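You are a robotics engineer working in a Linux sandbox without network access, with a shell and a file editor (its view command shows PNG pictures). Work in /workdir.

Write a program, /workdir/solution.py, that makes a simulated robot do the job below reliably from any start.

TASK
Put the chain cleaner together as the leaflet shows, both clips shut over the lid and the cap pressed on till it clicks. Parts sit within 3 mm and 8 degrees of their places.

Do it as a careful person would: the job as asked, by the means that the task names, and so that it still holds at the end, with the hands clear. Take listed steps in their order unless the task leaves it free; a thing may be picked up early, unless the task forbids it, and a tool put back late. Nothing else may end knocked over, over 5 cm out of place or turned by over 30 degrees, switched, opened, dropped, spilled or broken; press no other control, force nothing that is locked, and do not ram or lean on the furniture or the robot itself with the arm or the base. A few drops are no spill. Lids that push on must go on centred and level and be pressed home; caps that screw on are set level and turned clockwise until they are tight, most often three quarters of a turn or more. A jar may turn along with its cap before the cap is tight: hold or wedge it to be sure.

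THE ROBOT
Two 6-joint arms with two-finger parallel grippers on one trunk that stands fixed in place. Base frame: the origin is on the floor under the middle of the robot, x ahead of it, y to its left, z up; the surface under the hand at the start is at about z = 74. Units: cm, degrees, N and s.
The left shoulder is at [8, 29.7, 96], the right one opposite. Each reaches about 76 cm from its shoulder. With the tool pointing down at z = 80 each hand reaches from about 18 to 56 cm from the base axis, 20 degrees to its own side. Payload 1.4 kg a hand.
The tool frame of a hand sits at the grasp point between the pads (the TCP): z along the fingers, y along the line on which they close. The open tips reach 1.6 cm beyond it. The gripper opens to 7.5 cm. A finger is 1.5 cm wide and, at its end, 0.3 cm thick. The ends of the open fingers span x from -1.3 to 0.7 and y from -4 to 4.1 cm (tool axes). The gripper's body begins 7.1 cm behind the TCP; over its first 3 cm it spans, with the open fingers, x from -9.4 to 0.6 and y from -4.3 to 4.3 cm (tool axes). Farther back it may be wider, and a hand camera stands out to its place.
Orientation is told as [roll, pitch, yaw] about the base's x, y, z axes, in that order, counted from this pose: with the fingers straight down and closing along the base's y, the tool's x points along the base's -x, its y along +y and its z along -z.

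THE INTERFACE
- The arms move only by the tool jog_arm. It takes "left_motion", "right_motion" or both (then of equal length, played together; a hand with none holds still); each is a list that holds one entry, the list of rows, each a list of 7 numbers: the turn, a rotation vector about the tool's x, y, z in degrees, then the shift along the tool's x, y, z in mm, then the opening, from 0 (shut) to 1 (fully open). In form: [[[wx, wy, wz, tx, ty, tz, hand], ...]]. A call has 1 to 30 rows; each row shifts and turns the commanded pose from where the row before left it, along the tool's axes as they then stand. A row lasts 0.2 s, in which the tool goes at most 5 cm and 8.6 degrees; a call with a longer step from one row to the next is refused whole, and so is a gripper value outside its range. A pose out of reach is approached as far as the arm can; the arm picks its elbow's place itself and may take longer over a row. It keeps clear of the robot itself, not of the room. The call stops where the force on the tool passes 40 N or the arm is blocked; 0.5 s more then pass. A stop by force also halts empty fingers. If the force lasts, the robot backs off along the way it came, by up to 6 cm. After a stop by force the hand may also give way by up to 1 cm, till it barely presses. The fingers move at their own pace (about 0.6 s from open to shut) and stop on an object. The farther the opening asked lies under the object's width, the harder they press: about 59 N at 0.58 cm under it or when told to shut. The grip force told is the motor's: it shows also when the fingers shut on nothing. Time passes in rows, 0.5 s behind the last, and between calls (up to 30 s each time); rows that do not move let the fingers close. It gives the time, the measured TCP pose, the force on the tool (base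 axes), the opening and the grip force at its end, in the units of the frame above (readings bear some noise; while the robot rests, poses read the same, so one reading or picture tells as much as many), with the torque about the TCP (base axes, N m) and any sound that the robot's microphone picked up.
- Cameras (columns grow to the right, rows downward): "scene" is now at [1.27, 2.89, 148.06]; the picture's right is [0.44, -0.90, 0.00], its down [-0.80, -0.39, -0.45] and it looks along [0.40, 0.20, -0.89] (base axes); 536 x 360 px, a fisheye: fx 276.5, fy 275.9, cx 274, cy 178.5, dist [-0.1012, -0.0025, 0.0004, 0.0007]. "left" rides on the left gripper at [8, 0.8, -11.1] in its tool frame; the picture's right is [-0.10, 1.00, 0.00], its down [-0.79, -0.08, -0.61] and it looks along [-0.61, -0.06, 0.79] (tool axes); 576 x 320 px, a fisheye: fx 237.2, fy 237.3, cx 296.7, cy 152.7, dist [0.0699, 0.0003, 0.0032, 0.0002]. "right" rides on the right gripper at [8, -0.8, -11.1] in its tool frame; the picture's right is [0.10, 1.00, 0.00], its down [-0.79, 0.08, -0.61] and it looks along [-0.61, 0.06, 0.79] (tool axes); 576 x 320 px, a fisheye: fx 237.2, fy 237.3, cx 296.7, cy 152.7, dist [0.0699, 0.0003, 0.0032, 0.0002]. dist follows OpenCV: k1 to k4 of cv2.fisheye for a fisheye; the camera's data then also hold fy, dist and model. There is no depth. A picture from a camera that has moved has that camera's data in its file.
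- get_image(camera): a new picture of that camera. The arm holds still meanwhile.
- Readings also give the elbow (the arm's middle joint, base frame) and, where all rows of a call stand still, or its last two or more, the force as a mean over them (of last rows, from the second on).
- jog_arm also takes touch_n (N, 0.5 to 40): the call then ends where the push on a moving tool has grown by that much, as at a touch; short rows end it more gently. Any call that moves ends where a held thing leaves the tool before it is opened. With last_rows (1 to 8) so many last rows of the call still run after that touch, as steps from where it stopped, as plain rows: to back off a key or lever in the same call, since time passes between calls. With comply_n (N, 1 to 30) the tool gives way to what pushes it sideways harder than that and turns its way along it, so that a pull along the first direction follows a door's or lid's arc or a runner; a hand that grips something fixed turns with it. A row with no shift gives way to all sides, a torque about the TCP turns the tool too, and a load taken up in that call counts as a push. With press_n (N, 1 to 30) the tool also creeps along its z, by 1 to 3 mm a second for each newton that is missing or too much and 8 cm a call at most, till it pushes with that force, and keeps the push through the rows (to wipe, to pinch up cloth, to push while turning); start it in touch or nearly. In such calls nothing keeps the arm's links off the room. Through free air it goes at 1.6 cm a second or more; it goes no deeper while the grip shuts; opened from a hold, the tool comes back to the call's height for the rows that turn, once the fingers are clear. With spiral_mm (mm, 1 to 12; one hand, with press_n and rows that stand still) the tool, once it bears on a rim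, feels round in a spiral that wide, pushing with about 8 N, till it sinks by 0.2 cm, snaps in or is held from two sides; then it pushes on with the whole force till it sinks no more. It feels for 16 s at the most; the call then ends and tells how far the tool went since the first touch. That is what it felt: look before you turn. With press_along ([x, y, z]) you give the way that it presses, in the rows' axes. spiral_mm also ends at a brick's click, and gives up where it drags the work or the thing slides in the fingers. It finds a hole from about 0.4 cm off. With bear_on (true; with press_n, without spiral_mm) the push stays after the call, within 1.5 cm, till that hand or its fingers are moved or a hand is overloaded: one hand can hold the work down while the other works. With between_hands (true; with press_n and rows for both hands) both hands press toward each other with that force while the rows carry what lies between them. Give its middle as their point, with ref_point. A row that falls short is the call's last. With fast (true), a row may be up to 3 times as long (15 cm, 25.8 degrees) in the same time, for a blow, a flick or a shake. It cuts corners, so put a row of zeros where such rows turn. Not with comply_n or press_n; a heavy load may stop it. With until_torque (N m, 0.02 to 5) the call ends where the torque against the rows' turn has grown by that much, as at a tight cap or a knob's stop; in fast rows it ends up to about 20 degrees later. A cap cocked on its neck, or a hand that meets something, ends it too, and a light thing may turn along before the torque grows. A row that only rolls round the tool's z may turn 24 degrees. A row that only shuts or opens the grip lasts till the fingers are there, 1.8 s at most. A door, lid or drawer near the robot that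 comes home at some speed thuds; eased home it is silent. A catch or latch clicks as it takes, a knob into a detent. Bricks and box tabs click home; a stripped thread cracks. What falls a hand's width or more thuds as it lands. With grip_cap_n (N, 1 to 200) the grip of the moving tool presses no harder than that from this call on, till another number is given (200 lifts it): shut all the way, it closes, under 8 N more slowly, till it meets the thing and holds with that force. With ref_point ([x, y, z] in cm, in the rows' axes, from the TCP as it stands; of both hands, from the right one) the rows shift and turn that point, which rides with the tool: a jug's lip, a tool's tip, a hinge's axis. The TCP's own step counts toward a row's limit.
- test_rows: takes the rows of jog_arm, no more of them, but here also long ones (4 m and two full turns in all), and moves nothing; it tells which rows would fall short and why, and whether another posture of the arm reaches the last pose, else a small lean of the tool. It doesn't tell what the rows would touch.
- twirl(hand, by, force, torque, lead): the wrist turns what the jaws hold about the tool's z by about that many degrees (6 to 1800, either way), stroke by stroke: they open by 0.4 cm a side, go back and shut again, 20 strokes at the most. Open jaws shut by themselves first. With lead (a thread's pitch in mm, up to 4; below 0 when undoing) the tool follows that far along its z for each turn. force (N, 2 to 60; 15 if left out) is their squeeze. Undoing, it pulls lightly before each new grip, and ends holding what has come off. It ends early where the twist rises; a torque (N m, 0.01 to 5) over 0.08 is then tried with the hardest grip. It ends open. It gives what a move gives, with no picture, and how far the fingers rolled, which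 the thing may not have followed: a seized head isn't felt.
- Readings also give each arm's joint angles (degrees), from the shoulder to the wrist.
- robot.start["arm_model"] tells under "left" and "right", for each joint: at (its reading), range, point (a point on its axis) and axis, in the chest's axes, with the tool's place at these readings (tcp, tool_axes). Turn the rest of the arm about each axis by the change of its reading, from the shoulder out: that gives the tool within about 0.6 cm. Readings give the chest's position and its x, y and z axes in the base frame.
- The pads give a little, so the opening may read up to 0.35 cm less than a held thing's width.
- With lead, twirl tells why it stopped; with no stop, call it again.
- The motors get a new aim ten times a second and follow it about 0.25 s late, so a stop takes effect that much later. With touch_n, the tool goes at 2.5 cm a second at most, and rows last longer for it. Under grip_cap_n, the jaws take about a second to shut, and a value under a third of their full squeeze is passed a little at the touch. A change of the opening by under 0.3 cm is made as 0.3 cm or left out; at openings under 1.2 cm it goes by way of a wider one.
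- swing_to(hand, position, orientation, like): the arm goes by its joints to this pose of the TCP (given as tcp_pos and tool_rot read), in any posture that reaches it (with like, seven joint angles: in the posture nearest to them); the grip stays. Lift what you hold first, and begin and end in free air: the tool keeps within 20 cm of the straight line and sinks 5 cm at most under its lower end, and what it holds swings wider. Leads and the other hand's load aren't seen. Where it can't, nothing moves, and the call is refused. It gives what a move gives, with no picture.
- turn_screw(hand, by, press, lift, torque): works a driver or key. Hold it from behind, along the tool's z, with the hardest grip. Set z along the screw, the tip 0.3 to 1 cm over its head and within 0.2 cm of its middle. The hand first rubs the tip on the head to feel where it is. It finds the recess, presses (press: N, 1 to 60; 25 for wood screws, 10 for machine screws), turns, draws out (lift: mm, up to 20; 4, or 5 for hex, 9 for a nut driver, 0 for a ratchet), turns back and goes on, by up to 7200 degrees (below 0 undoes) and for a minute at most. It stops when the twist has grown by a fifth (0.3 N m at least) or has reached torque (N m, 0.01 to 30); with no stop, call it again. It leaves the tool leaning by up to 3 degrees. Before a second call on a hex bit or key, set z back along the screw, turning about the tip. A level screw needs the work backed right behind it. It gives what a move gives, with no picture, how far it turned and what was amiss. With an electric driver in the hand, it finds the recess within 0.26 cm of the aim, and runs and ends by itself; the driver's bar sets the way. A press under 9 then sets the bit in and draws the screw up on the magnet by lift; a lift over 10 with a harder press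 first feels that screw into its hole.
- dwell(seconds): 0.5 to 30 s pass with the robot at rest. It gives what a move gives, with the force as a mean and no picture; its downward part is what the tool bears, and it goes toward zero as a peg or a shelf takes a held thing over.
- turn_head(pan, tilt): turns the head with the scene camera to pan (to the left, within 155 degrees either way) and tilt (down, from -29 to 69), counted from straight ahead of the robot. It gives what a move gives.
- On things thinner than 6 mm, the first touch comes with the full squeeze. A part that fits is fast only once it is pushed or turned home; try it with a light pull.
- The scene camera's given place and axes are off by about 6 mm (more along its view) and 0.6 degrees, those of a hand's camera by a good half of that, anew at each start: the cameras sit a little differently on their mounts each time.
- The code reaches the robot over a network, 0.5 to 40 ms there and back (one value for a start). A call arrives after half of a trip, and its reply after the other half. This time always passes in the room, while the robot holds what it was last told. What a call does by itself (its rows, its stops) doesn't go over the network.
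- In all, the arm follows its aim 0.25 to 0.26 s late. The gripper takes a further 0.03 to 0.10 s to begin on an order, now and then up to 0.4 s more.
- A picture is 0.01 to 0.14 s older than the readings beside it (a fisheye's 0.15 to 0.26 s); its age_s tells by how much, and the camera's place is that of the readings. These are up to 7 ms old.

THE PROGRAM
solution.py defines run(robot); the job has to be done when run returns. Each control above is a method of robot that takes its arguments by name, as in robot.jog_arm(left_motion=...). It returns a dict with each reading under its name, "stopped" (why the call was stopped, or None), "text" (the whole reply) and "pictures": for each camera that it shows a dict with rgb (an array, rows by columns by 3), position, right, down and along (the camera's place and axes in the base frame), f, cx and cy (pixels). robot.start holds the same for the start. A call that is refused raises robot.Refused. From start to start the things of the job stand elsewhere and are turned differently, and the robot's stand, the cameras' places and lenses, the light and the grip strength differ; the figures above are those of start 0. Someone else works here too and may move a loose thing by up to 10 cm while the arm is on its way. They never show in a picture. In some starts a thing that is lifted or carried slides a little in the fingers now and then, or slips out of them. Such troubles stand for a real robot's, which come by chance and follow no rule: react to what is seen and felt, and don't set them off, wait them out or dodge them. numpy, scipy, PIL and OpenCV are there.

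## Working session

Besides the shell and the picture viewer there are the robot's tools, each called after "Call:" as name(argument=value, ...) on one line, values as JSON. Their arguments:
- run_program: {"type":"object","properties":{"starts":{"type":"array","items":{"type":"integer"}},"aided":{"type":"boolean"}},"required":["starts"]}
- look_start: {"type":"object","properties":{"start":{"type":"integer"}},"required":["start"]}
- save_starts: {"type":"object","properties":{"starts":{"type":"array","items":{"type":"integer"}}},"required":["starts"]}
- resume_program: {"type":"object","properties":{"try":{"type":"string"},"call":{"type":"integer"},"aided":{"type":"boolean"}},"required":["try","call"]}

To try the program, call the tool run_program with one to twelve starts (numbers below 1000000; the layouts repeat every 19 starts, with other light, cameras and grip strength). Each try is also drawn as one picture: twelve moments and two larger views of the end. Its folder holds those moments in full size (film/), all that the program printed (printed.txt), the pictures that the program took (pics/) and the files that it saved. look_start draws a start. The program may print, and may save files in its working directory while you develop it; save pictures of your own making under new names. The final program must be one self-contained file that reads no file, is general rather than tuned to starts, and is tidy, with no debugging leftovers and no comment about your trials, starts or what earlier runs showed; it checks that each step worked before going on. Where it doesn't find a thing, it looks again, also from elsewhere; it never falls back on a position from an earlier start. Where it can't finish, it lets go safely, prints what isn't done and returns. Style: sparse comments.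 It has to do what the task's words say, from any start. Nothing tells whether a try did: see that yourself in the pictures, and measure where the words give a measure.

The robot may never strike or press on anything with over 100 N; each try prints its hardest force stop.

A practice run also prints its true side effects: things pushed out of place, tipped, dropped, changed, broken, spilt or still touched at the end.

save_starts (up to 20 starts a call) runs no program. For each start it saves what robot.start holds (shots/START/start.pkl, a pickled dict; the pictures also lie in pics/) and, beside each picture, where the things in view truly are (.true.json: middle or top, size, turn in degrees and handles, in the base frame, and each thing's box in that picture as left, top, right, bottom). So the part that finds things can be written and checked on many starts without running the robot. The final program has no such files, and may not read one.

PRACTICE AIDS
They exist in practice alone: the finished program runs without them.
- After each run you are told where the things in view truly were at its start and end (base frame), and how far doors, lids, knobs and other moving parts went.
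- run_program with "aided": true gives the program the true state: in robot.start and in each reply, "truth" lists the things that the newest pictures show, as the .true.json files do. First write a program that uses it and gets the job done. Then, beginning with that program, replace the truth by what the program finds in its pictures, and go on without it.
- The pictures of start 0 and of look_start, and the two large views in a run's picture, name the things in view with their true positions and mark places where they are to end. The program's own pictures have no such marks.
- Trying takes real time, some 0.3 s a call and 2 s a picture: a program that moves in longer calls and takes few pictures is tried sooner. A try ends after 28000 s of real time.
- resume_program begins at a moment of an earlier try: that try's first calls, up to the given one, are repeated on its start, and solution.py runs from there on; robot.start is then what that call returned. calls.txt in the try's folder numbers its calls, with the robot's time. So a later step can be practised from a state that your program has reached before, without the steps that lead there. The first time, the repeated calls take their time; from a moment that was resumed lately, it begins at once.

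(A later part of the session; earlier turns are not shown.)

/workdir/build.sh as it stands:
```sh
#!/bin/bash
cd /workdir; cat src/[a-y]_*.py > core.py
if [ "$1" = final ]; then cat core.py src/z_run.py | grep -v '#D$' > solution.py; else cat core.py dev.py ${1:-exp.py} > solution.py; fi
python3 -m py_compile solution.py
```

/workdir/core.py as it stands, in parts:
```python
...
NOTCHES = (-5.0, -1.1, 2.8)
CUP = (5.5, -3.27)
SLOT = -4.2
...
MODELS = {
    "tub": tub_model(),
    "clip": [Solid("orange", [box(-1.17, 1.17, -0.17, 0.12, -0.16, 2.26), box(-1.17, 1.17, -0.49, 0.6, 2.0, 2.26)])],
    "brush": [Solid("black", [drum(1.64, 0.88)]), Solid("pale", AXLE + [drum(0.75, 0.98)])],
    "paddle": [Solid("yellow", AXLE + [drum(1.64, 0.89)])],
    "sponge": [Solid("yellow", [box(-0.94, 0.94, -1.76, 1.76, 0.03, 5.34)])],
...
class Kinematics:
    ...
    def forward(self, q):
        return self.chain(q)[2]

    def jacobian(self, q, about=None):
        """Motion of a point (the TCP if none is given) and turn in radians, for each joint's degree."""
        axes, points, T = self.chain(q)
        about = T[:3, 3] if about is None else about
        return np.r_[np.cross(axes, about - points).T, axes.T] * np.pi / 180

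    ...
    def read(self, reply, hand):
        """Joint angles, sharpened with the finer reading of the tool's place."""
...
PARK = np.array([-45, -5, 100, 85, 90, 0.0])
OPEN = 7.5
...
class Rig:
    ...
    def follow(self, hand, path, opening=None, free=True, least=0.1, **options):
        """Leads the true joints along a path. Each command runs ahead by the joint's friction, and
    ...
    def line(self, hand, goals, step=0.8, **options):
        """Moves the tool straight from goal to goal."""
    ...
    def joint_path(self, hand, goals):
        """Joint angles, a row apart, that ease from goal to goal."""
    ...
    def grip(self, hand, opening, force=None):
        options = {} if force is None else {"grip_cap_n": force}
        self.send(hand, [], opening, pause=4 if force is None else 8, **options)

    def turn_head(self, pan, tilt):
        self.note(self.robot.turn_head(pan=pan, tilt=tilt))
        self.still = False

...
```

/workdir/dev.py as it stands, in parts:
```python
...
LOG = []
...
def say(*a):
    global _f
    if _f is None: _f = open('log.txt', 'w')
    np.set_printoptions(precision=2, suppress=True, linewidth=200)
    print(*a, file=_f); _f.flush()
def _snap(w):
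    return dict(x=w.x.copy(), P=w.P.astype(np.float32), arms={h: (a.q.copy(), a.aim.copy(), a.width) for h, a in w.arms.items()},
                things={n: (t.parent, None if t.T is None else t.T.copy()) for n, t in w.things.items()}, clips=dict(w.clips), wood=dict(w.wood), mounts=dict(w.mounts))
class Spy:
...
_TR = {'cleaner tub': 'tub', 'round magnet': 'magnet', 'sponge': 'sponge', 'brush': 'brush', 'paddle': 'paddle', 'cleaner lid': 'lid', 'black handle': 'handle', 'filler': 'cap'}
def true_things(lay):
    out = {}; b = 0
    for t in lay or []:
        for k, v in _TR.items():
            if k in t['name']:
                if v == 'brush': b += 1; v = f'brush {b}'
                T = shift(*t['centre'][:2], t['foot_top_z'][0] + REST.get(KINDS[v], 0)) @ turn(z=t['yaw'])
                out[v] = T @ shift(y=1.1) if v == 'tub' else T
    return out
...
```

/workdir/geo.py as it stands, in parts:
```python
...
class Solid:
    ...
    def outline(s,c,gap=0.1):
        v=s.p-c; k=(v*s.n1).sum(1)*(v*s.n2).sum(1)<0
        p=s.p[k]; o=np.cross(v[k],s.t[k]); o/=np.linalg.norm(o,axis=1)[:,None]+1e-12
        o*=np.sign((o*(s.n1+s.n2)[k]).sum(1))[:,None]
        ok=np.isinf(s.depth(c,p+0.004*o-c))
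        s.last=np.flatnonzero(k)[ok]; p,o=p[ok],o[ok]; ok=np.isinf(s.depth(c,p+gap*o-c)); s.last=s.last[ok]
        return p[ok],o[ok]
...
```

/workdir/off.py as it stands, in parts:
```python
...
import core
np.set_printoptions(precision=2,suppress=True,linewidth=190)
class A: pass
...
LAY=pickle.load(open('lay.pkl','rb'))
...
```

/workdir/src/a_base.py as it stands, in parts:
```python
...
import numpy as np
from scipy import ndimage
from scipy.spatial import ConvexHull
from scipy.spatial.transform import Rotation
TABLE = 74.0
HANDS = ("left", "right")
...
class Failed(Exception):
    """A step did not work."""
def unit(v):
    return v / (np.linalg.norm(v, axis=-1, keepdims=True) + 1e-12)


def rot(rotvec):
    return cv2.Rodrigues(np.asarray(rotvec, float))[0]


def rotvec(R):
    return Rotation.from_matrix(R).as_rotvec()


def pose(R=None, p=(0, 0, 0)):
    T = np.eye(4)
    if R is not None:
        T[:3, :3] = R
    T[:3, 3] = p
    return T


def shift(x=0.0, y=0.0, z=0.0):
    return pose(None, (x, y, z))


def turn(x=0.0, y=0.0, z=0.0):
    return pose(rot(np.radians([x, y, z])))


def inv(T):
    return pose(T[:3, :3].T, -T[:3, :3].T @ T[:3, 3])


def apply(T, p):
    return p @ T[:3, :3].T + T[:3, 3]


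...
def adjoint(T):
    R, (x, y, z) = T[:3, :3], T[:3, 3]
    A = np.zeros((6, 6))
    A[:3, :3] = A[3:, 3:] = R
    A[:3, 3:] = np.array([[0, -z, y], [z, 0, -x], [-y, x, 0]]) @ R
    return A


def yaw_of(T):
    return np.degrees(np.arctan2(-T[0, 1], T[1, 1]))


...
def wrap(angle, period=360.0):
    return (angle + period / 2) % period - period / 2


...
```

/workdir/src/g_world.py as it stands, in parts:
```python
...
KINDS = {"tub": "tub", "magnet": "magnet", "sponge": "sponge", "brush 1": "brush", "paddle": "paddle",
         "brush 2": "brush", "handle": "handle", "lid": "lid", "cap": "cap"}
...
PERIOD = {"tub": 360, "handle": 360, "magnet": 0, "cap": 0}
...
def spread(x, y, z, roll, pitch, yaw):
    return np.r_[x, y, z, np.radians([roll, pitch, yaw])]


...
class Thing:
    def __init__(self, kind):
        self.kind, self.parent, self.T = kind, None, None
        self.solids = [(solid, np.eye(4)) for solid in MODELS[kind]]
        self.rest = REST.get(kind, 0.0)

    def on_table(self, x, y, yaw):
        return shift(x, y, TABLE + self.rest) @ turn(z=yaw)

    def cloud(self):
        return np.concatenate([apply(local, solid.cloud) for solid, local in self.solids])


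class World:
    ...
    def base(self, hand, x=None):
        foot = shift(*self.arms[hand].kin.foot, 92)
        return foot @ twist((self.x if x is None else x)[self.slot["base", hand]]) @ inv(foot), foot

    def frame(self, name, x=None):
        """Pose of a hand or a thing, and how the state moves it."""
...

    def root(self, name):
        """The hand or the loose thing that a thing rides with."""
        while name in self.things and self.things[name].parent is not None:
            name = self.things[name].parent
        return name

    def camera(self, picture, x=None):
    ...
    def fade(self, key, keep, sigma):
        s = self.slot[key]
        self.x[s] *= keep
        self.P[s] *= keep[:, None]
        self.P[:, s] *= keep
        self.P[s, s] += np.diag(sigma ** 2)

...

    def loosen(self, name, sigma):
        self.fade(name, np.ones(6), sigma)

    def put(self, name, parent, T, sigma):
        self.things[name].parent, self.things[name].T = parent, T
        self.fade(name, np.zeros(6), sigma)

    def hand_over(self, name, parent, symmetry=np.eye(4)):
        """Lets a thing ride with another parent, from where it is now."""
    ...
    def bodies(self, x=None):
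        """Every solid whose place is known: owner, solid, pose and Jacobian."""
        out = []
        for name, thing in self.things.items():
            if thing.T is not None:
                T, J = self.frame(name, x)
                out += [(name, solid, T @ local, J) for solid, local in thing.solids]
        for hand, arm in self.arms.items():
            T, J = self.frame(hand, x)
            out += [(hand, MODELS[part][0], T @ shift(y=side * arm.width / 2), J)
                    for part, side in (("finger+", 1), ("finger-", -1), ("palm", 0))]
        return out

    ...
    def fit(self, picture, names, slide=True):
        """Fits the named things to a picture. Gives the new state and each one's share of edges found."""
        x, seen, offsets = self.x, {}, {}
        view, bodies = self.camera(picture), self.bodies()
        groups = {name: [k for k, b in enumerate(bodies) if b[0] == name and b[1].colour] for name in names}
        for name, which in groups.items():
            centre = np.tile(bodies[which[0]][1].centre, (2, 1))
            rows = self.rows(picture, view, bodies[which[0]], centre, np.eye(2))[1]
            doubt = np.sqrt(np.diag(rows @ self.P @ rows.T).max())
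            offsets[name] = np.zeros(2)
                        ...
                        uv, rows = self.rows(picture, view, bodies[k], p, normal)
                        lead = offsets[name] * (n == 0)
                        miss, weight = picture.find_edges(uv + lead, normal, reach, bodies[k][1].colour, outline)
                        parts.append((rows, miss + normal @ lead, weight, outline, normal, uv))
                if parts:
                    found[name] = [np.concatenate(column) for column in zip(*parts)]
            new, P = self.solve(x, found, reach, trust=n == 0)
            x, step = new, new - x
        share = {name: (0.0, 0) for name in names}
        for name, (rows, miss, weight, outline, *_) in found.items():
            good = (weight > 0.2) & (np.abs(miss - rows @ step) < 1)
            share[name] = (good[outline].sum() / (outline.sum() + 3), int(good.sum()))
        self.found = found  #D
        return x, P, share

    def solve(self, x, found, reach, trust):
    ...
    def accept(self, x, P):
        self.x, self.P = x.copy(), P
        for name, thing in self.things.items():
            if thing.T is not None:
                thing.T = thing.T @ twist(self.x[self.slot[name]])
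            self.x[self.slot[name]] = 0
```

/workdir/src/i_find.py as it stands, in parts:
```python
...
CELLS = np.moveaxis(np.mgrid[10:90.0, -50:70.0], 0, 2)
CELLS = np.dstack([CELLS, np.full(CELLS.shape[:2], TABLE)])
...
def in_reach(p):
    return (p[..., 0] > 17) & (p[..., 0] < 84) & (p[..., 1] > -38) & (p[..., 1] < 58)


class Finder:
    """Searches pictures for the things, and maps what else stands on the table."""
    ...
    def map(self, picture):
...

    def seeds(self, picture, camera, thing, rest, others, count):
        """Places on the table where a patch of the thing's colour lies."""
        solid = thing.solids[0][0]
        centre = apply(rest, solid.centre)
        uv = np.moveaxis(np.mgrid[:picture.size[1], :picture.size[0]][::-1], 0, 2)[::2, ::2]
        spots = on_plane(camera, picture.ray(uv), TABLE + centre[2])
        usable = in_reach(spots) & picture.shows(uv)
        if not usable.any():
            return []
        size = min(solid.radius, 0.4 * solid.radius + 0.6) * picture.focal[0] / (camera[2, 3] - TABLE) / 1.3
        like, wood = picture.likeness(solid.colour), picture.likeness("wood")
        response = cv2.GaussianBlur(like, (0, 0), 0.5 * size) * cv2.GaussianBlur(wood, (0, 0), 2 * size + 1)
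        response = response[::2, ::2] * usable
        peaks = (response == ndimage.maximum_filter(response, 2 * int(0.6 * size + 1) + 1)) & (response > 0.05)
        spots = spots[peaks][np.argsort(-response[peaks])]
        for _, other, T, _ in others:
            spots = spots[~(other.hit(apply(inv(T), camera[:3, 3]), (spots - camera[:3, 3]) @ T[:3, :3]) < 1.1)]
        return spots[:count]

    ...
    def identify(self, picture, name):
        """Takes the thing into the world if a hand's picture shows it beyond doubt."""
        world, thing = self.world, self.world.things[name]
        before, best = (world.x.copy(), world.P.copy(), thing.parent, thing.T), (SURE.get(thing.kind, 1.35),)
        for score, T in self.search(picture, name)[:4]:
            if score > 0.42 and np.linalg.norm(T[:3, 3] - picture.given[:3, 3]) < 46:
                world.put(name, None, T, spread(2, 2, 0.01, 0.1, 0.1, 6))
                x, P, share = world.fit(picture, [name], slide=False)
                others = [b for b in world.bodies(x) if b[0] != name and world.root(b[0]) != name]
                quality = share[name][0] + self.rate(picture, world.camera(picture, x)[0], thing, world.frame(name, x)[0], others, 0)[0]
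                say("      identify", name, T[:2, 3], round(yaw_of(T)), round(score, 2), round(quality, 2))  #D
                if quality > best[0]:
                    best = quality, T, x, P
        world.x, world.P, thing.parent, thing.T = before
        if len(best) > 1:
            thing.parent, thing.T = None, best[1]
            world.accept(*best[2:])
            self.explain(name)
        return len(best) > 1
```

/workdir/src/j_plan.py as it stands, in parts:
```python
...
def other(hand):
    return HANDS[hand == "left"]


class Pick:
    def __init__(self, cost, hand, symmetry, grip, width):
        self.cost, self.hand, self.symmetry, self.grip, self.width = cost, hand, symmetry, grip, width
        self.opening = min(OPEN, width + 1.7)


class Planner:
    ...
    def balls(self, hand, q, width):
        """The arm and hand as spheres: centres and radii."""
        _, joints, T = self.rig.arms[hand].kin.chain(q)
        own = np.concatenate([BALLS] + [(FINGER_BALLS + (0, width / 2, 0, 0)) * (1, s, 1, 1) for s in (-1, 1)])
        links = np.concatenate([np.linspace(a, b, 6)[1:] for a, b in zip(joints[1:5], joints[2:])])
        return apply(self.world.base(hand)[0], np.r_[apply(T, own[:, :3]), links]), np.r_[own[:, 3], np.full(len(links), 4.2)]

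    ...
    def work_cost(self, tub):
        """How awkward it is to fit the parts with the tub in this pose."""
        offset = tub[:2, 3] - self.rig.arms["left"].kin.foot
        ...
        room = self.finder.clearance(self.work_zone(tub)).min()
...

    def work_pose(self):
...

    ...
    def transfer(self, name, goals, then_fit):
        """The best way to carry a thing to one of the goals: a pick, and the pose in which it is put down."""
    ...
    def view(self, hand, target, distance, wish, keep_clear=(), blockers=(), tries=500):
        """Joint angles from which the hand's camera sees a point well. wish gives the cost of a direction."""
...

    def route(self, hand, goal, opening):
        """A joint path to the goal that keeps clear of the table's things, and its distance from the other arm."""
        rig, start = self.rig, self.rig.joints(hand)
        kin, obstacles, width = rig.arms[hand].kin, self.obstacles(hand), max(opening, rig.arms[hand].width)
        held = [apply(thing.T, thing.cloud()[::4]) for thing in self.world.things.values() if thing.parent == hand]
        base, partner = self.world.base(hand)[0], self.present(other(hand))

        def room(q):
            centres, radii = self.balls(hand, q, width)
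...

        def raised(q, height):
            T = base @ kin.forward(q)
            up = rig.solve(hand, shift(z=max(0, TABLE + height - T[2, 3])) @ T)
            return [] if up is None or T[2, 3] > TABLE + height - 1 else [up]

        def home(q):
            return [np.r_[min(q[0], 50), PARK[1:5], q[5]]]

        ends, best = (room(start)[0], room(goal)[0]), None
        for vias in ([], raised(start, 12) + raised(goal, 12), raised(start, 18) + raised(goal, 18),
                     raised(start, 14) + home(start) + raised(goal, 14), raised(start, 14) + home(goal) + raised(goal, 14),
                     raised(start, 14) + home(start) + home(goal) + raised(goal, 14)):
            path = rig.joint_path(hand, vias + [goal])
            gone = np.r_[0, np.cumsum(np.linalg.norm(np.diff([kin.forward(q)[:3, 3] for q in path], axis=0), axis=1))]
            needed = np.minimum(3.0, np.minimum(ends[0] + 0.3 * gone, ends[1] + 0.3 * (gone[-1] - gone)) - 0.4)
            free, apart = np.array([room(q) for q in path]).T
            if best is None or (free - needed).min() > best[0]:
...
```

```bash
cd /workdir && python3 - <<'E'
s=open('src/g_world.py').read()
s=s.replace('''    def loosen(self, name, sigma):
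        self.fade(name, np.ones(6), sigma)
''','''    def loosen(self, name, sigma, axes=np.eye(4)):
        A = adjoint(axes) * sigma
        self.P[self.slot[name], self.slot[name]] += A @ A.T
''')
s=s.replace("share = {name: (0.0, 0) for name in names}","share = dict.fromkeys(names)")
s=s.replace("            share[name] = (good[outline].sum() / (outline.sum() + 3), int(good.sum()))\n","            if outline.sum() > 9:\n                share[name] = good[outline].sum() / (outline.sum() + 3)\n")
s=s.replace("Gives the new state and each one's share of edges found.","Gives the new state, and each one's share of edges found\n        (None where it is out of view).")
s=s.replace("self.kind, self.parent, self.T = kind, None, None","self.kind, self.parent, self.T, self.pads = kind, None, None, None")
open('src/g_world.py','w').write(s)
s=open('src/i_find.py').read()
s=s.replace("quality = share[name][0] + self.rate","quality = (share[name] or 0) + self.rate")
open('src/i_find.py','w').write(s)
s=open('src/j_plan.py').read()
s=s.replace('''    def __init__(self, cost, hand, symmetry, grip, width):
        self.cost, self.hand, self.symmetry, self.grip, self.width = cost, hand, symmetry, grip, width
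''','''    def __init__(self, cost, hand, symmetry, grip, width):
        self.cost, self.hand, self.symmetry, self.grip, self.width = cost, hand, symmetry, grip, width
''')
a=s.index("        ends, best = (room(start)")
s=s[:a]+'''        ends, best = (room(start)[0], room(goal)[0]), (-np.inf,)
        for vias in ([], raised(start, 12) + raised(goal, 12), raised(start, 18) + raised(goal, 18),
                     raised(start, 14) + home(start) + raised(goal, 14), raised(start, 14) + home(goal) + raised(goal, 14),
                     raised(start, 14) + home(start) + home(goal) + raised(goal, 14)):
            path = rig.joint_path(hand, vias + [goal])
            gone = np.r_[0, np.cumsum(np.linalg.norm(np.diff([kin.forward(q)[:3, 3] for q in path], axis=0), axis=1))]
            needed = np.minimum(3.0, np.minimum(ends[0] + 0.3 * gone, ends[1] + 0.3 * (gone[-1] - gone)) - 0.4)
            free, apart = np.array([room(q) for q in path]).T
            worth = min(0, (free - needed).min()) + shun * min(0, apart.min() - 2.5)
            if worth > best[0]:
                best = worth, path, apart.min()
            if worth == 0:
                break
        say("      route", hand, round(best[0], 1), len(best[1]), round(best[2], 1)) if best[0] < 0 else 0  #D
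        return best[1:]
'''
s=s.replace("def route(self, hand, goal, opening):","def route(self, hand, goal, opening, shun):")
open('src/j_plan.py','w').write(s)
s=open('src/a_base.py').read()
s=s.replace("from scipy import ndimage\n","from scipy import ndimage, special\n")
open('src/a_base.py','w').write(s)
E
cat > src/k_hands.py <<'E'


# ---------------------------------------------------------------- handling things

SQUEEZE = {"sponge": 8, "cap": 18, "handle": 30}
NUDGED = spread(0.25, 0.25, 0.005, 0.05, 0.05, 2)
SLID = spread(0.12, 0.02, 0.12, 0.6, 3, 0.6)
SUBSETS = [[j for j in range(6) if n >> j & 1] for n in range(1, 64)]


class Hands:
    def __init__(self, robot):
        self.rig = Rig(robot)
        self.world, self.things = self.rig.world, self.rig.world.things
        self.finder = Finder(self.world)
        self.planner = Planner(self.rig, self.finder)

    def held(self, hand):
        return next((name for name, thing in self.things.items() if thing.parent == hand), None)

    def unsettle(self, name, scale=1.0):
        """Allows for a thing having moved, in the ways that it can."""
        thing = self.things[name]
        if thing.parent in HANDS:
            self.world.loosen(name, scale * SLID, thing.pads)
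        elif thing.parent is None:
            self.world.loosen(name, scale * NUDGED, pose(thing.T[:3, :3].T))
        else:
            self.world.loosen(name, scale * spread(0.1, 0.1, 0.12, 2, 2, 2))

    def see(self, hand, *names):
        """Takes a picture and updates the things from it. Tells for each whether it was there (None: out of view)."""
        world, names = self.world, [name for name in names if self.things[name].T is not None]
        self.picture = picture = self.rig.look(hand)
        x, P, share = world.fit(picture, [hand] + names)
        for name in names:
            if share[name] is not None and share[name] < 0.55:
                before = world.P.copy()
                self.unsettle(name, 3)
                again = world.fit(picture, [hand] + names)
                if (again[2][name] or 0) > share[name] + 0.12:
                    x, P, share = again
                else:
                    world.P = before
        there = {name: None if share[name] is None else bool(share[name] > 0.28) for name in names}
        if False in there.values():
            x, P, _ = world.fit(picture, [hand] + [name for name in names if there[name]])
        world.accept(x, P)
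        report(self, hand, share)  #D
        return there

    def travel(self, hand, goal, opening=None):
        """Goes to joint angles or a pose by a clear way; an idle other arm makes room."""
        q = goal if goal.ndim == 1 else self.rig.solve(hand, goal)
        if q is None:
            raise Failed(f"the {hand} hand cannot reach there")
        idle = self.held(other(hand)) is None and np.abs(self.rig.joints(other(hand)) - PARK).max() > 5
        path, apart = self.planner.route(hand, q, opening or 0, 0.1 if idle else 1)
        if apart < 2.5 and idle:
            self.rig.follow(other(hand), self.planner.route(other(hand), PARK, 0, 1)[0])
            path = self.planner.route(hand, q, opening or 0, 1)[0]
        self.rig.follow(hand, path, opening)

    def park(self, hand):
        if np.abs(self.rig.joints(hand) - PARK).max() > 5:
            self.rig.follow(hand, self.planner.route(hand, PARK, OPEN, 1)[0], None if self.held(hand) else OPEN)

    def lift(self, hand, height):
        """Raises the hand, drawing it in where it is at the end of its reach."""
        T = self.world.pose(hand)
        inward = unit(self.rig.arms[hand].kin.foot - T[:2, 3])
        goals = [shift(*inward * d, height) @ T for d in (0, 0.5, 1.5, 3, -2)]
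        self.rig.line(hand, [next((G for G in goals if self.rig.solve(hand, G) is not None), goals[0])])

    def miss(self, hand, local, goal, tolerance, arc):
        """Error of a frame on the tool from its goal and what each joint does to it, both in tolerances.
        With arc, it is the error that would remain after the shoulder alone has set the height."""
        T, axes = self.world.pose(hand) @ local, np.kron(np.eye(2), goal[:3, :3].T)
        error = axes @ np.r_[goal[:3, 3] - T[:3, 3], rotvec(goal[:3, :3] @ T[:3, :3].T)]
        J = axes @ self.rig.arms[hand].kin.jacobian(self.rig.joints(hand), apply(inv(self.world.base(hand)[0]), T[:3, 3]))
        M = np.eye(6)
        M[:2, 2] = -arc * J[:2, 1] / J[2, 1]
        return M @ error / tolerance, M @ J / tolerance[:, None]

    def steer(self, hand, local, goal, tolerance, arc=False, tries=8):
        """Joints stop with some scatter, so few are moved at a time, again and again till the error is small."""
        for n in range(tries):
            error, J = self.miss(hand, local, goal, tolerance, arc)
            say("        steer", error) if VERBOSE else 0  #D
            if np.abs(error).max() < 1:
                return n
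            best = (-np.inf, None)
            for joints in SUBSETS:
                A, step = J[:, joints], np.zeros(6)
                step[joints] = np.linalg.solve(A.T @ A + 0.05 * np.eye(len(joints)), A.T @ error)
                rest, scatter = np.abs(error - J @ step), np.sqrt((A * A).sum(1) * 0.16 ** 2 + 0.02)
                chance = np.log(special.ndtr((1 - rest) / scatter) - special.ndtr((-1 - rest) / scatter) + 1e-12).sum()
                best = max(best, (chance - 0.1 * rest @ rest, step), key=lambda t: t[0])
            self.rig.follow(hand, [self.rig.joints(hand) + best[1].clip(-2.5, 2.5)], least=0.02)
        return tries

    def confirm(self, hand, name):
        """Makes sure that a loose thing still lies where it was."""
        before = self.world.pose(name)
        near = [n for n, t in self.things.items() if n != name and t.T is not None and t.parent is None
                and np.linalg.norm(t.T[:2, 3] - before[:2, 3]) < (24 if n == "tub" else 12)]
        for n in near + [name]:
            self.unsettle(n, 0.1)
        for n, there in self.see(hand, name, *near).items():
            if there is False and not self.finder.identify(self.picture, n):
                self.lose(n)
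        if self.things[name].T is None:
            raise Failed(f"the {name} is not where it was")
        moved = inv(before) @ self.world.pose(name)
        if np.linalg.norm(moved[:2, 3]) > 2 or abs(wrap(yaw_of(moved))) * (PERIOD.get(self.things[name].kind, 1) > 0) > 20:
            raise Failed(f"the {name} has moved")

    def lose(self, name):
        thing = self.things[name]
        say("    LOST", name)  #D
        if thing.T is not None:
            thing.last = self.world.pose(name)[:3, 3]
        thing.T = thing.parent = None

    def take(self, name, pick):
        hand, rig, world, thing = pick.hand, self.rig, self.world, self.things[name]

        def goal(up=0.0):
            return shift(z=up) @ world.pose(name) @ pick.symmetry @ pick.grip

        self.travel(hand, goal(4), pick.opening)
        self.confirm(hand, name)
        rig.line(hand, [goal(1.8)])
        self.confirm(hand, name)
        self.steer(hand, np.eye(4), goal(1.8), spread(0.25, 0.2, 0.4, 2.5, 3, 3), tries=3)
        rig.line(hand, [goal()])
        self.confirm(hand, name)
        self.steer(hand, shift(z=1.1), goal() @ shift(z=1.1), spread(0.13, 0.12, 0.11, 1.2, 2, 2), tries=6)
        rig.grip(hand, 0, SQUEEZE.get(thing.kind, 22))
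        width = rig.arms[hand].width
        say("    took", name, "width", width, rig.reply[hand + "_grasp_force"])  #D
        if not -(1.2 if name == "sponge" else 0.55) < width - pick.width < 0.35:
            rig.grip(hand, pick.opening)
            self.unsettle(name, 2)
            raise Failed(f"the {name} is not in the fingers")
        world.hand_over(name, hand, pick.symmetry)
        thing.pads = pick.grip @ shift(z=1.1)
        pads = thing.T @ thing.pads
        squared = pose(rot(np.cross(pads[:3, 1], (0, 1, 0))) @ pads[:3, :3], pads[:3, 3] * (1, 0, 1))
        world.put(name, hand, squared @ inv(thing.pads), np.zeros(6))
        self.unsettle(name)
        self.see(hand, name)
        self.lift(hand, 3)
        self.check_grip(hand, name)

    def check_grip(self, hand, name, *others):
        self.unsettle(name, 0.3)
        there = self.see(hand, name, *others)
        if self.rig.arms[hand].width < 0.6 or there[name] is False:
            raise Failed(f"the {name} has slipped")
        return there

    def put_down(self, hand, name, goal):
        rig, world, thing = self.rig, self.world, self.things[name]
        self.travel(hand, shift(z=3) @ goal @ inv(thing.T))
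        self.check_grip(hand, name)
        rig.line(hand, [shift(z=0.7) @ goal @ inv(thing.T)])
        self.steer(hand, thing.T, shift(z=0.5) @ goal, spread(0.4, 0.4, 0.3, 1.5, 1.5, 3), tries=4)
        rig.line(hand, [shift(z=TABLE - 0.12 - apply(world.pose(name), thing.cloud())[:, 2].min()) @ world.pose(hand)], free=False)
        T = world.pose(name)
        rig.grip(hand, min(OPEN, rig.arms[hand].width + 1.5))
        world.put(name, None, thing.on_table(*T[:2, 3], yaw_of(T)), 2 * NUDGED)
        self.lift(hand, 4)
        self.confirm(hand, name)
E
cat > src/m_job.py <<'E'


# ---------------------------------------------------------------- the job

# For each part: its place, how far above that it first meets a rim, and how closely it must be aimed.
WHEEL_AIM = spread(0.08, 0.025, 0.13, 1.0, 8, 1.5)
SEATS = {
    "magnet": (shift(*CUP, 0.25), 1.08, spread(0.035, 0.035, 0.13, 2, 2, 10)),
    "sponge": (shift(6.11, 0, 0.3), 4.5, spread(0.05, 0.04, 0.13, 1.2, 1.2, 1.0)),
    "brush 1": (shift(NOTCHES[0], 0, 4.1), 1.0, WHEEL_AIM),
    "paddle": (shift(NOTCHES[1], 0, 4.1), 1.0, WHEEL_AIM),
    "brush 2": (shift(NOTCHES[2], 0, 4.1), 1.0, WHEEL_AIM),
    "handle": (shift(SLOT, -6.75, 0), 2.4, spread(0.03, 0.04, 0.13, 1.5, 1.5, 1.5)),
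    "lid": (shift(0, 0, 4.1), 0.7, spread(0.04, 0.035, 0.13, 0.8, 0.4, 0.3)),
    "cap": (shift(0, 0, 2.8), 0.87, spread(0.035, 0.035, 0.13, 1.5, 1.5, 15)),
}
HEAD_VIEWS = ((35, 55), (-18, 55), (10, 55))
GAP = 0.25


class Job(Hands):
    def __init__(self, robot):
        super().__init__(robot)
        self.site = None

    def unknown(self):
        return [name for name, thing in self.things.items() if thing.T is None]

    def scan(self, views=HEAD_VIEWS):
        """Maps the table with the head camera. Gives, for each missing thing, places where it may be."""
        hints = []
        for hand in HANDS:
            self.park(hand)
        for pan, tilt in views:
            self.rig.turn_head(pan, tilt)
            picture = self.rig.look("scene")
            self.finder.map(picture)
            for name in self.unknown():
                hints += [(score, name, T[:3, 3]) for score, T in self.finder.search(picture, name, 6) if score > 0.3]
        return [hint[1:] for hint in sorted(hints, key=lambda h: (h[1] != "tub", -h[0]))]

    def inspect(self, point, hands=HANDS, wish=lambda d: 1.5 * (1 + d[2])):
        """Looks at a place from near by, and takes in whatever missing thing shows there."""
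        views = [(*self.planner.view(hand, point, 22, wish), hand) for hand in hands]
        cost, q, hand = min(views, key=lambda v: v[0])
        if q is None:
            return
        self.travel(hand, q, OPEN)
        loose = [name for name, thing in self.things.items() if thing.T is not None and thing.parent is None]
        there = self.see(hand, *loose)
        for name in self.unknown():
            self.finder.identify(self.picture, name)
        self.finder.map(self.picture)

    def search(self, *wanted):
        """Looks till the wanted things are known: where they were, where the head camera hints, then everywhere."""
        def visit(places):
            looked = []
            for name, point in places:
                if set(wanted) & set(self.unknown()) and name in self.unknown() and all(np.linalg.norm(point - p) > 5 for p in looked):
                    looked.append(point)
                    self.inspect(np.r_[point[:2], TABLE + 1.5])

        visit([(name, self.things[name].last) for name in wanted if self.things[name].last is not None])
        for thorough in (False, True):
            missing = [name for name in wanted if name in self.unknown()]
            if missing:
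                visit([hint for hint in self.scan() if hint[0] in missing])
            if missing and thorough:
                spots = self.finder.blind_spots()
                visit([(name, point) for point in spots for name in missing])

    def prepare(self):
        for hand in HANDS:
            self.rig.follow(hand, self.rig.joint_path(hand, [PARK]), OPEN)
            self.see(hand)
        for name, point in self.scan():
            if name in self.unknown() and name == "tub":
                self.inspect(point)
        self.search(*KINDS)

    def need(self, name):
        if name in self.unknown():
            self.search(name)
        if name in self.unknown():
            raise Failed(f"the {name} was not found")

    def move(self, name, goals, then_fit):
        _, pick, goal = self.planner.transfer(name, goals, then_fit)
        if pick is None:
            raise Failed(f"the {name} is out of reach")
        say("  move", name, pick.hand, round(pick.cost, 1), goal[:2, 3], round(yaw_of(goal)))  #D
        self.take(name, pick)
        self.put_down(pick.hand, name, goal)

    def set_up_tub(self):
        """Brings the tub to where the left hand works well and the right one can watch."""
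        planner = self.planner
        for _ in range(8):
            self.need("tub")
            tub, site = self.world.pose("tub"), planner.work_pose()
            placed = planner.work_cost(tub) < planner.work_cost(site) + 3
            self.site = tub if placed else site
            in_the_way = planner.in_the_way(self.site)
            if in_the_way:
                self.move(in_the_way[0], planner.spots(in_the_way[0], self.site)[:150], True)
            elif placed:
                return
            else:
                self.move("tub", [(0, site)] + [(5 + abs(a) / 60, site @ turn(z=a)) for a in (45, -45, 75, -75, 105, -105)], False)
        raise Failed("the tub could not be set up")

    def fetch(self, name):
        for hop in range(4):
            self.need(name)
            picks = self.planner.picks(name, "left", True)
            if picks and picks[0].cost < 2.5 + 2 * hop:
                return self.take(name, picks[0])
            self.move(name, self.planner.spots(name, self.site)[:150], True)
        raise Failed(f"the {name} could not be taken")

    def watch(self, point, poses):
        """Sets the right hand's camera to see a point from the front while the left hand is at these poses."""
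        front, width = self.world.pose("tub")[:3, 1], self.rig.arms["left"].width
        joints = [q for q in (self.rig.solve("left", T) for T in poses) if q is not None] + [self.rig.joints("left")]
        palm = [(None, MODELS["palm"][0], poses[0], None)]
        cost, q = self.planner.view("right", point, 22, lambda d: 3 * (1 - d @ front) + 2 * d[2] ** 2,
                                    [self.planner.balls("left", q, width + 1) for q in joints], palm, tries=1500)
        if q is None:
            raise Failed("the right hand finds no place to watch from")
        self.travel("right", q, OPEN)

    def insert(self, name, base):
        """Leads the held part into its place."""
        rig, world, thing = self.rig, self.world, self.things[name]
        place, entry, aim = SEATS[name]

        def seat(up=0.0):
            return world.pose(base) @ shift(z=up) @ place

        def tool(up):
            return seat(up) @ inv(thing.T)

        def look():
            self.check_grip("left", name, "tub")
            if self.see("right", name, "tub")["tub"] is False:
                raise Failed("the tub has moved")

        self.travel("left", tool(entry + 3))
        self.unsettle(name)
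        self.unsettle("tub", 0.3)
        self.check_grip("left", name, "tub")
        tip = np.array([0, 4.3 * (name == "handle"), 0.0])
        self.watch(apply(seat(entry), tip), [tool(entry), tool(0), tool(entry + 3)])
        for attempt in range(5):
            look()
            rig.line("left", [tool(entry + 0.8)])
            for _ in range(4):
                look()
                down = rig.arms["left"].kin.jacobian(rig.joints("left"), apply(seat(entry), tip))[:3, 1]
                goal = shift(*down * GAP / down[2]) @ seat(entry) @ shift(*tip)
                if self.steer("left", thing.T @ shift(*tip), goal, aim, arc=True, tries=12) == 0:
                    break
            height = (inv(seat(entry)) @ world.pose(name) @ shift(*tip))[2, 3]
            rig.follow("left", [rig.joints("left") + np.eye(6)[1] * (height + 0.4) / -down[2]], free=False)
            self.unsettle("tub")
            self.unsettle(name, 0.5)
            look()
            height = (inv(seat(entry)) @ world.pose(name) @ shift(*tip))[2, 3]
            say("    ENGAGE", name, attempt, round(height, 2))  #D
            if height < -0.15:
                break
            rig.line("left", [shift(z=0.8) @ world.pose("left")], free=False)
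        else:
            raise Failed(f"the {name} does not go in")
        rig.line("left", [tool(0.45 if name == "sponge" else -0.05)], step=0.4, free=False)
        self.unsettle("tub")
        self.unsettle(name, 0.5)
        look()
        rig.grip("left", min(OPEN, rig.arms["left"].width + 0.9))
        world.put(name, base, place, np.zeros(6))
        self.unsettle("tub", 0.5)
        self.unsettle(name)
        self.lift("left", 4)
        self.see("left", name, "tub")
        self.see("right", name, "tub")
        say("    SEATED", name, (inv(place) @ thing.T)[:3, 3], np.degrees(rotvec((inv(place) @ thing.T)[:3, :3])))  #D

    def fit(self, name):
        if name not in ("cap",):
            self.set_up_tub()
        self.fetch(name)
        self.insert(name, "lid" if name == "cap" else "tub")

    def recover(self):
        for hand in HANDS:
            name = self.held(hand)
            if name:
                self.rig.grip(hand, OPEN)
                self.lose(name)
            if self.world.pose(hand)[2, 3] < TABLE + 10:
                self.lift(hand, 4)

    def attempt(self, step, *arguments, tries=4):
        for n in range(tries):
            try:
                say("STEP", step.__name__, arguments, n)  #D
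                return step(*arguments)
            except Failed as reason:
                say("  FAILED", reason)  #D
                if n == tries - 1:
                    raise
                self.recover()
E
python3 - <<'E'
s=open('/workdir/src/g_world.py').read()
s=s.replace("self.kind, self.parent, self.T, self.pads = kind, None, None, None","self.kind, self.parent, self.T, self.pads, self.last = kind, None, None, None, None")
s=s.replace("            if thing.T is not None:\n                T, J = self.frame(name, x)","            if self.known(name):\n                T, J = self.frame(name, x)")
s=s.replace('''    def root(self''','''    def known(self, name):
        return name not in self.things or self.things[name].T is not None and self.known(self.things[name].parent)

    def root(self''')
open('/workdir/src/g_world.py','w').write(s)
s=open('/workdir/src/i_find.py').read()
s=s.replace('''    def seeds(''','''    def blind_spots(self):
        """Places all over the table, beginning with those where most is unexplained."""
        table = ndimage.binary_closing(self.bare, iterations=5) & in_reach(CELLS)
        doubt, spots = ndimage.gaussian_filter(np.float32(table & ~self.bare), 3) + 1e-3 * table, []
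        while doubt.max() > 5e-4 and len(spots) < 10:
            spots.append(CELLS[np.unravel_index(doubt.argmax(), doubt.shape)])
            doubt[np.linalg.norm(CELLS - spots[-1], axis=2) < 14] = 0
        return spots

    def seeds(''')
open('/workdir/src/i_find.py','w').write(s)
s=open('/workdir/dev.py').read()
a=s.index('def true_things')
s=s[:a]+'''VERBOSE = False
def true_things(lay):
    out = {}; b = 0
    for t in lay or []:
        for k, v in _TR.items():
            if k in t['name']:
                if v == 'brush': b += 1; v = f'brush {b}'
                out[v] = (np.array(t['centre']), t['yaw'], t.get('tilt', 0))
    return out
_MID = {'tub': (0, -1.1, 2.4), 'magnet': (0, 0, 1.1), 'sponge': (0, 0, 2.7), 'handle': (0, 0, 1.15), 'lid': (0, 0, 1.85), 'cap': (0, 0, .65)}
def report(job, hand, share):
    w = job.world; spy = job.rig.robot; tr = true_things(spy.truth); s = f'      [{spy.n}] {hand[0]}'; E = {}
    LOG[spy.last] = LOG[spy.last][:6] + (_snap(w),)
    for n, v in share.items():
        if n in HANDS or v is None: continue
        s += f' {n} {v:.2f}'; kind = KINDS[n]; T = w.pose(n); c = apply(T, np.array(_MID.get(kind, (0, 0, 0.))))
        cand = [t for k, t in tr.items() if KINDS[k] == kind]
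        if cand:
            t = min(cand, key=lambda t: np.linalg.norm(t[0] - c)); p = PERIOD.get(kind, 180); E[n] = (c - t[0], wrap(yaw_of(T) - t[1], p) if p else 0, t)
    keys = list(E)
    if len(keys) == 2 and keys[1] == 'tub' and w.things[keys[0]].parent:
        R = w.pose('tub')[:3, :3].T; t, u = E[keys[0]][2], E['tub'][2]
        s += f' rel.err {10 * R @ (E[keys[0]][0] - E["tub"][0])} {E[keys[0]][1] - E["tub"][1]:.1f}'
        place = SEATS[keys[0]][0] if keys[0] != 'cap' else SEATS['lid'][0] @ SEATS['cap'][0]
        s += f' true {10 * (turn(z=-u[1])[:3, :3] @ (t[0] - u[0]) + _MID["tub"] - apply(place, np.array(_MID.get(KINDS[keys[0]], (0, 0, 0.)))))} y{wrap(t[1] - u[1], 180):.0f} t{t[2]}'
    elif keys: s += f' err {10 * E[keys[0]][0]} {E[keys[0]][1]:.1f}'
    say(s)
def save(): _pk.dump(LOG, open('log.pkl', 'wb'))
def begin(robot):
    spy = Spy(robot); job = Job(spy); spy.rig = job.rig
    return job
'''
s=s.replace("precision=2","precision=1")
open('/workdir/dev.py','w').write(s)
E
cat > exp.py <<'E'
def run(robot):
    job=begin(robot)
    try:
        job.attempt(job.prepare)
        for name in list(SEATS)[:7]:
            job.attempt(job.fit,name,tries=2)
    except Exception: say(_tb.format_exc())
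    save()
E
./build.sh; python3 -c "
from off import *
print(LAY[0][0],LAY[0][3])"
```

```text
{'name': 'blue cleaner tub', 'centre': [35.6, 14.5, 76.4], 'size': [15.0, 6.6, 4.8], 'yaw': 1.0, 'tilt': 0, 'foot_top_z': [74.0, 78.8]} {'name': 'brush wheel', 'centre': [55.5, 6.9, 75.6], 'size': [3.3, 4.4, 3.3], 'yaw': 132.0, 'tilt': 0, 'foot_top_z': [74.0, 77.3]}
```

```bash
cd /workdir && ls && wc -l src/*.py dev.py exp.py solution.py && cat build.sh && cat exp.py dev.py
```

```text
__pycache__
build.sh
core.py
crop.py
dev.py
exp.py
geo.py
lay.pkl
lib0.py
lib1.py
mont.py
off.py
pics
plotlay.py
runs
shots
shp.py
solution.py
src
start0
t1.py
t10.py
t11.py
t12.py
t13.py
t14.py
t15.py
t16.py
t17.py
t18.py
t19.py
t2.py
t20.py
t21.py
t22.py
t23.py
t24.py
t3.py
t4.py
t5.py
t6.py
t7.py
t8.py
t9.py
tmp
tubm.py
    92 src/a_base.py
    77 src/b_shapes.py
    55 src/c_models.py
   122 src/d_picture.py
    74 src/e_kin.py
   300 src/g_world.py
   130 src/h_rig.py
   141 src/i_find.py
   237 src/j_plan.py
   174 src/k_hands.py
   213 src/m_job.py
    59 dev.py
     8 exp.py
  1682 solution.py
  3364 total
#!/bin/bash
cd /workdir; cat src/[a-y]_*.py > core.py
if [ "$1" = final ]; then cat core.py src/z_run.py | grep -v '#D$' > solution.py; else cat core.py dev.py ${1:-exp.py} > solution.py; fi
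python3 -m py_compile solution.py
def run(robot):
    job=begin(robot)
    try:
        job.attempt(job.prepare)
        for name in list(SEATS)[:7]:
            job.attempt(job.fit,name,tries=2)
    except Exception: say(_tb.format_exc())
    save()


import pickle as _pk, time as _time, traceback as _tb
LOG = []
_f = None
def say(*a):
    global _f
    if _f is None: _f = open('log.txt', 'w')
    np.set_printoptions(precision=1, suppress=True, linewidth=200)
    print(*a, file=_f); _f.flush()
def _snap(w):
    return dict(x=w.x.copy(), P=w.P.astype(np.float32), arms={h: (a.q.copy(), a.aim.copy(), a.width) for h, a in w.arms.items()},
                things={n: (t.parent, None if t.T is None else t.T.copy()) for n, t in w.things.items()}, clips=dict(w.clips), wood=dict(w.wood), mounts=dict(w.mounts))
class Spy:
    def __init__(s, r): s.r = r; s.start = r.start; s.Refused = r.Refused; s.n = 0; s.truth = r.start.get('truth'); s.rig = None
    def __getattr__(s, k):
        def call(**kw):
            rep = getattr(s.r, k)(**kw); s.n += 1
            if k == 'get_image':
                s.truth = rep.get('truth'); s.last = len(LOG)
                LOG.append(('pic', kw['camera'], rep['pictures'][kw['camera']], _snap(s.rig.world), s.truth, s.n))
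            else:
                extra = [l for l in rep['text'].split('\n') if not l.startswith(('left_', 'right_', 'time', 'chest', 'head')) and 'joints allow' not in l]
                if rep['stopped'] or any(extra): say('   [%d] %s' % (s.n, k), rep['stopped'], ' | '.join(extra)[:300])
                LOG.append(('go', k, {a: b for a, b in rep.items() if a not in ('pictures', 'truth', 'text')}, {h: a.aim.copy() for h, a in s.rig.arms.items()}, s.n))
            return rep
        return call
_TR = {'cleaner tub': 'tub', 'round magnet': 'magnet', 'sponge': 'sponge', 'brush': 'brush', 'paddle': 'paddle', 'cleaner lid': 'lid', 'black handle': 'handle', 'filler': 'cap'}
VERBOSE = False
def true_things(lay):
    out = {}; b = 0
    for t in lay or []:
        for k, v in _TR.items():
            if k in t['name']:
                if v == 'brush': b += 1; v = f'brush {b}'
                out[v] = (np.array(t['centre']), t['yaw'], t.get('tilt', 0))
    return out
_MID = {'tub': (0, -1.1, 2.4), 'magnet': (0, 0, 1.1), 'sponge': (0, 0, 2.7), 'handle': (0, 0, 1.15), 'lid': (0, 0, 1.85), 'cap': (0, 0, .65)}
def report(job, hand, share):
    w = job.world; spy = job.rig.robot; tr = true_things(spy.truth); s = f'      [{spy.n}] {hand[0]}'; E = {}
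    LOG[spy.last] = LOG[spy.last][:6] + (_snap(w),)
    for n, v in share.items():
        if n in HANDS or v is None: continue
        s += f' {n} {v:.2f}'; kind = KINDS[n]; T = w.pose(n); c = apply(T, np.array(_MID.get(kind, (0, 0, 0.))))
        cand = [t for k, t in tr.items() if KINDS[k] == kind]
        if cand:
            t = min(cand, key=lambda t: np.linalg.norm(t[0] - c)); p = PERIOD.get(kind, 180); E[n] = (c - t[0], wrap(yaw_of(T) - t[1], p) if p else 0, t)
    keys = list(E)
    if len(keys) == 2 and keys[1] == 'tub' and w.things[keys[0]].parent:
        R = w.pose('tub')[:3, :3].T; t, u = E[keys[0]][2], E['tub'][2]
        s += f' rel.err {10 * R @ (E[keys[0]][0] - E["tub"][0])} {E[keys[0]][1] - E["tub"][1]:.1f}'
        place = SEATS[keys[0]][0] if keys[0] != 'cap' else SEATS['lid'][0] @ SEATS['cap'][0]
        s += f' true {10 * (turn(z=-u[1])[:3, :3] @ (t[0] - u[0]) + _MID["tub"] - apply(place, np.array(_MID.get(KINDS[keys[0]], (0, 0, 0.)))))} y{wrap(t[1] - u[1], 180):.0f} t{t[2]}'
    elif keys: s += f' err {10 * E[keys[0]][0]} {E[keys[0]][1]:.1f}'
    say(s)
def save(): _pk.dump(LOG, open('log.pkl', 'wb'))
def begin(robot):
    spy = Spy(robot); job = Job(spy); spy.rig = job.rig
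    return job
```

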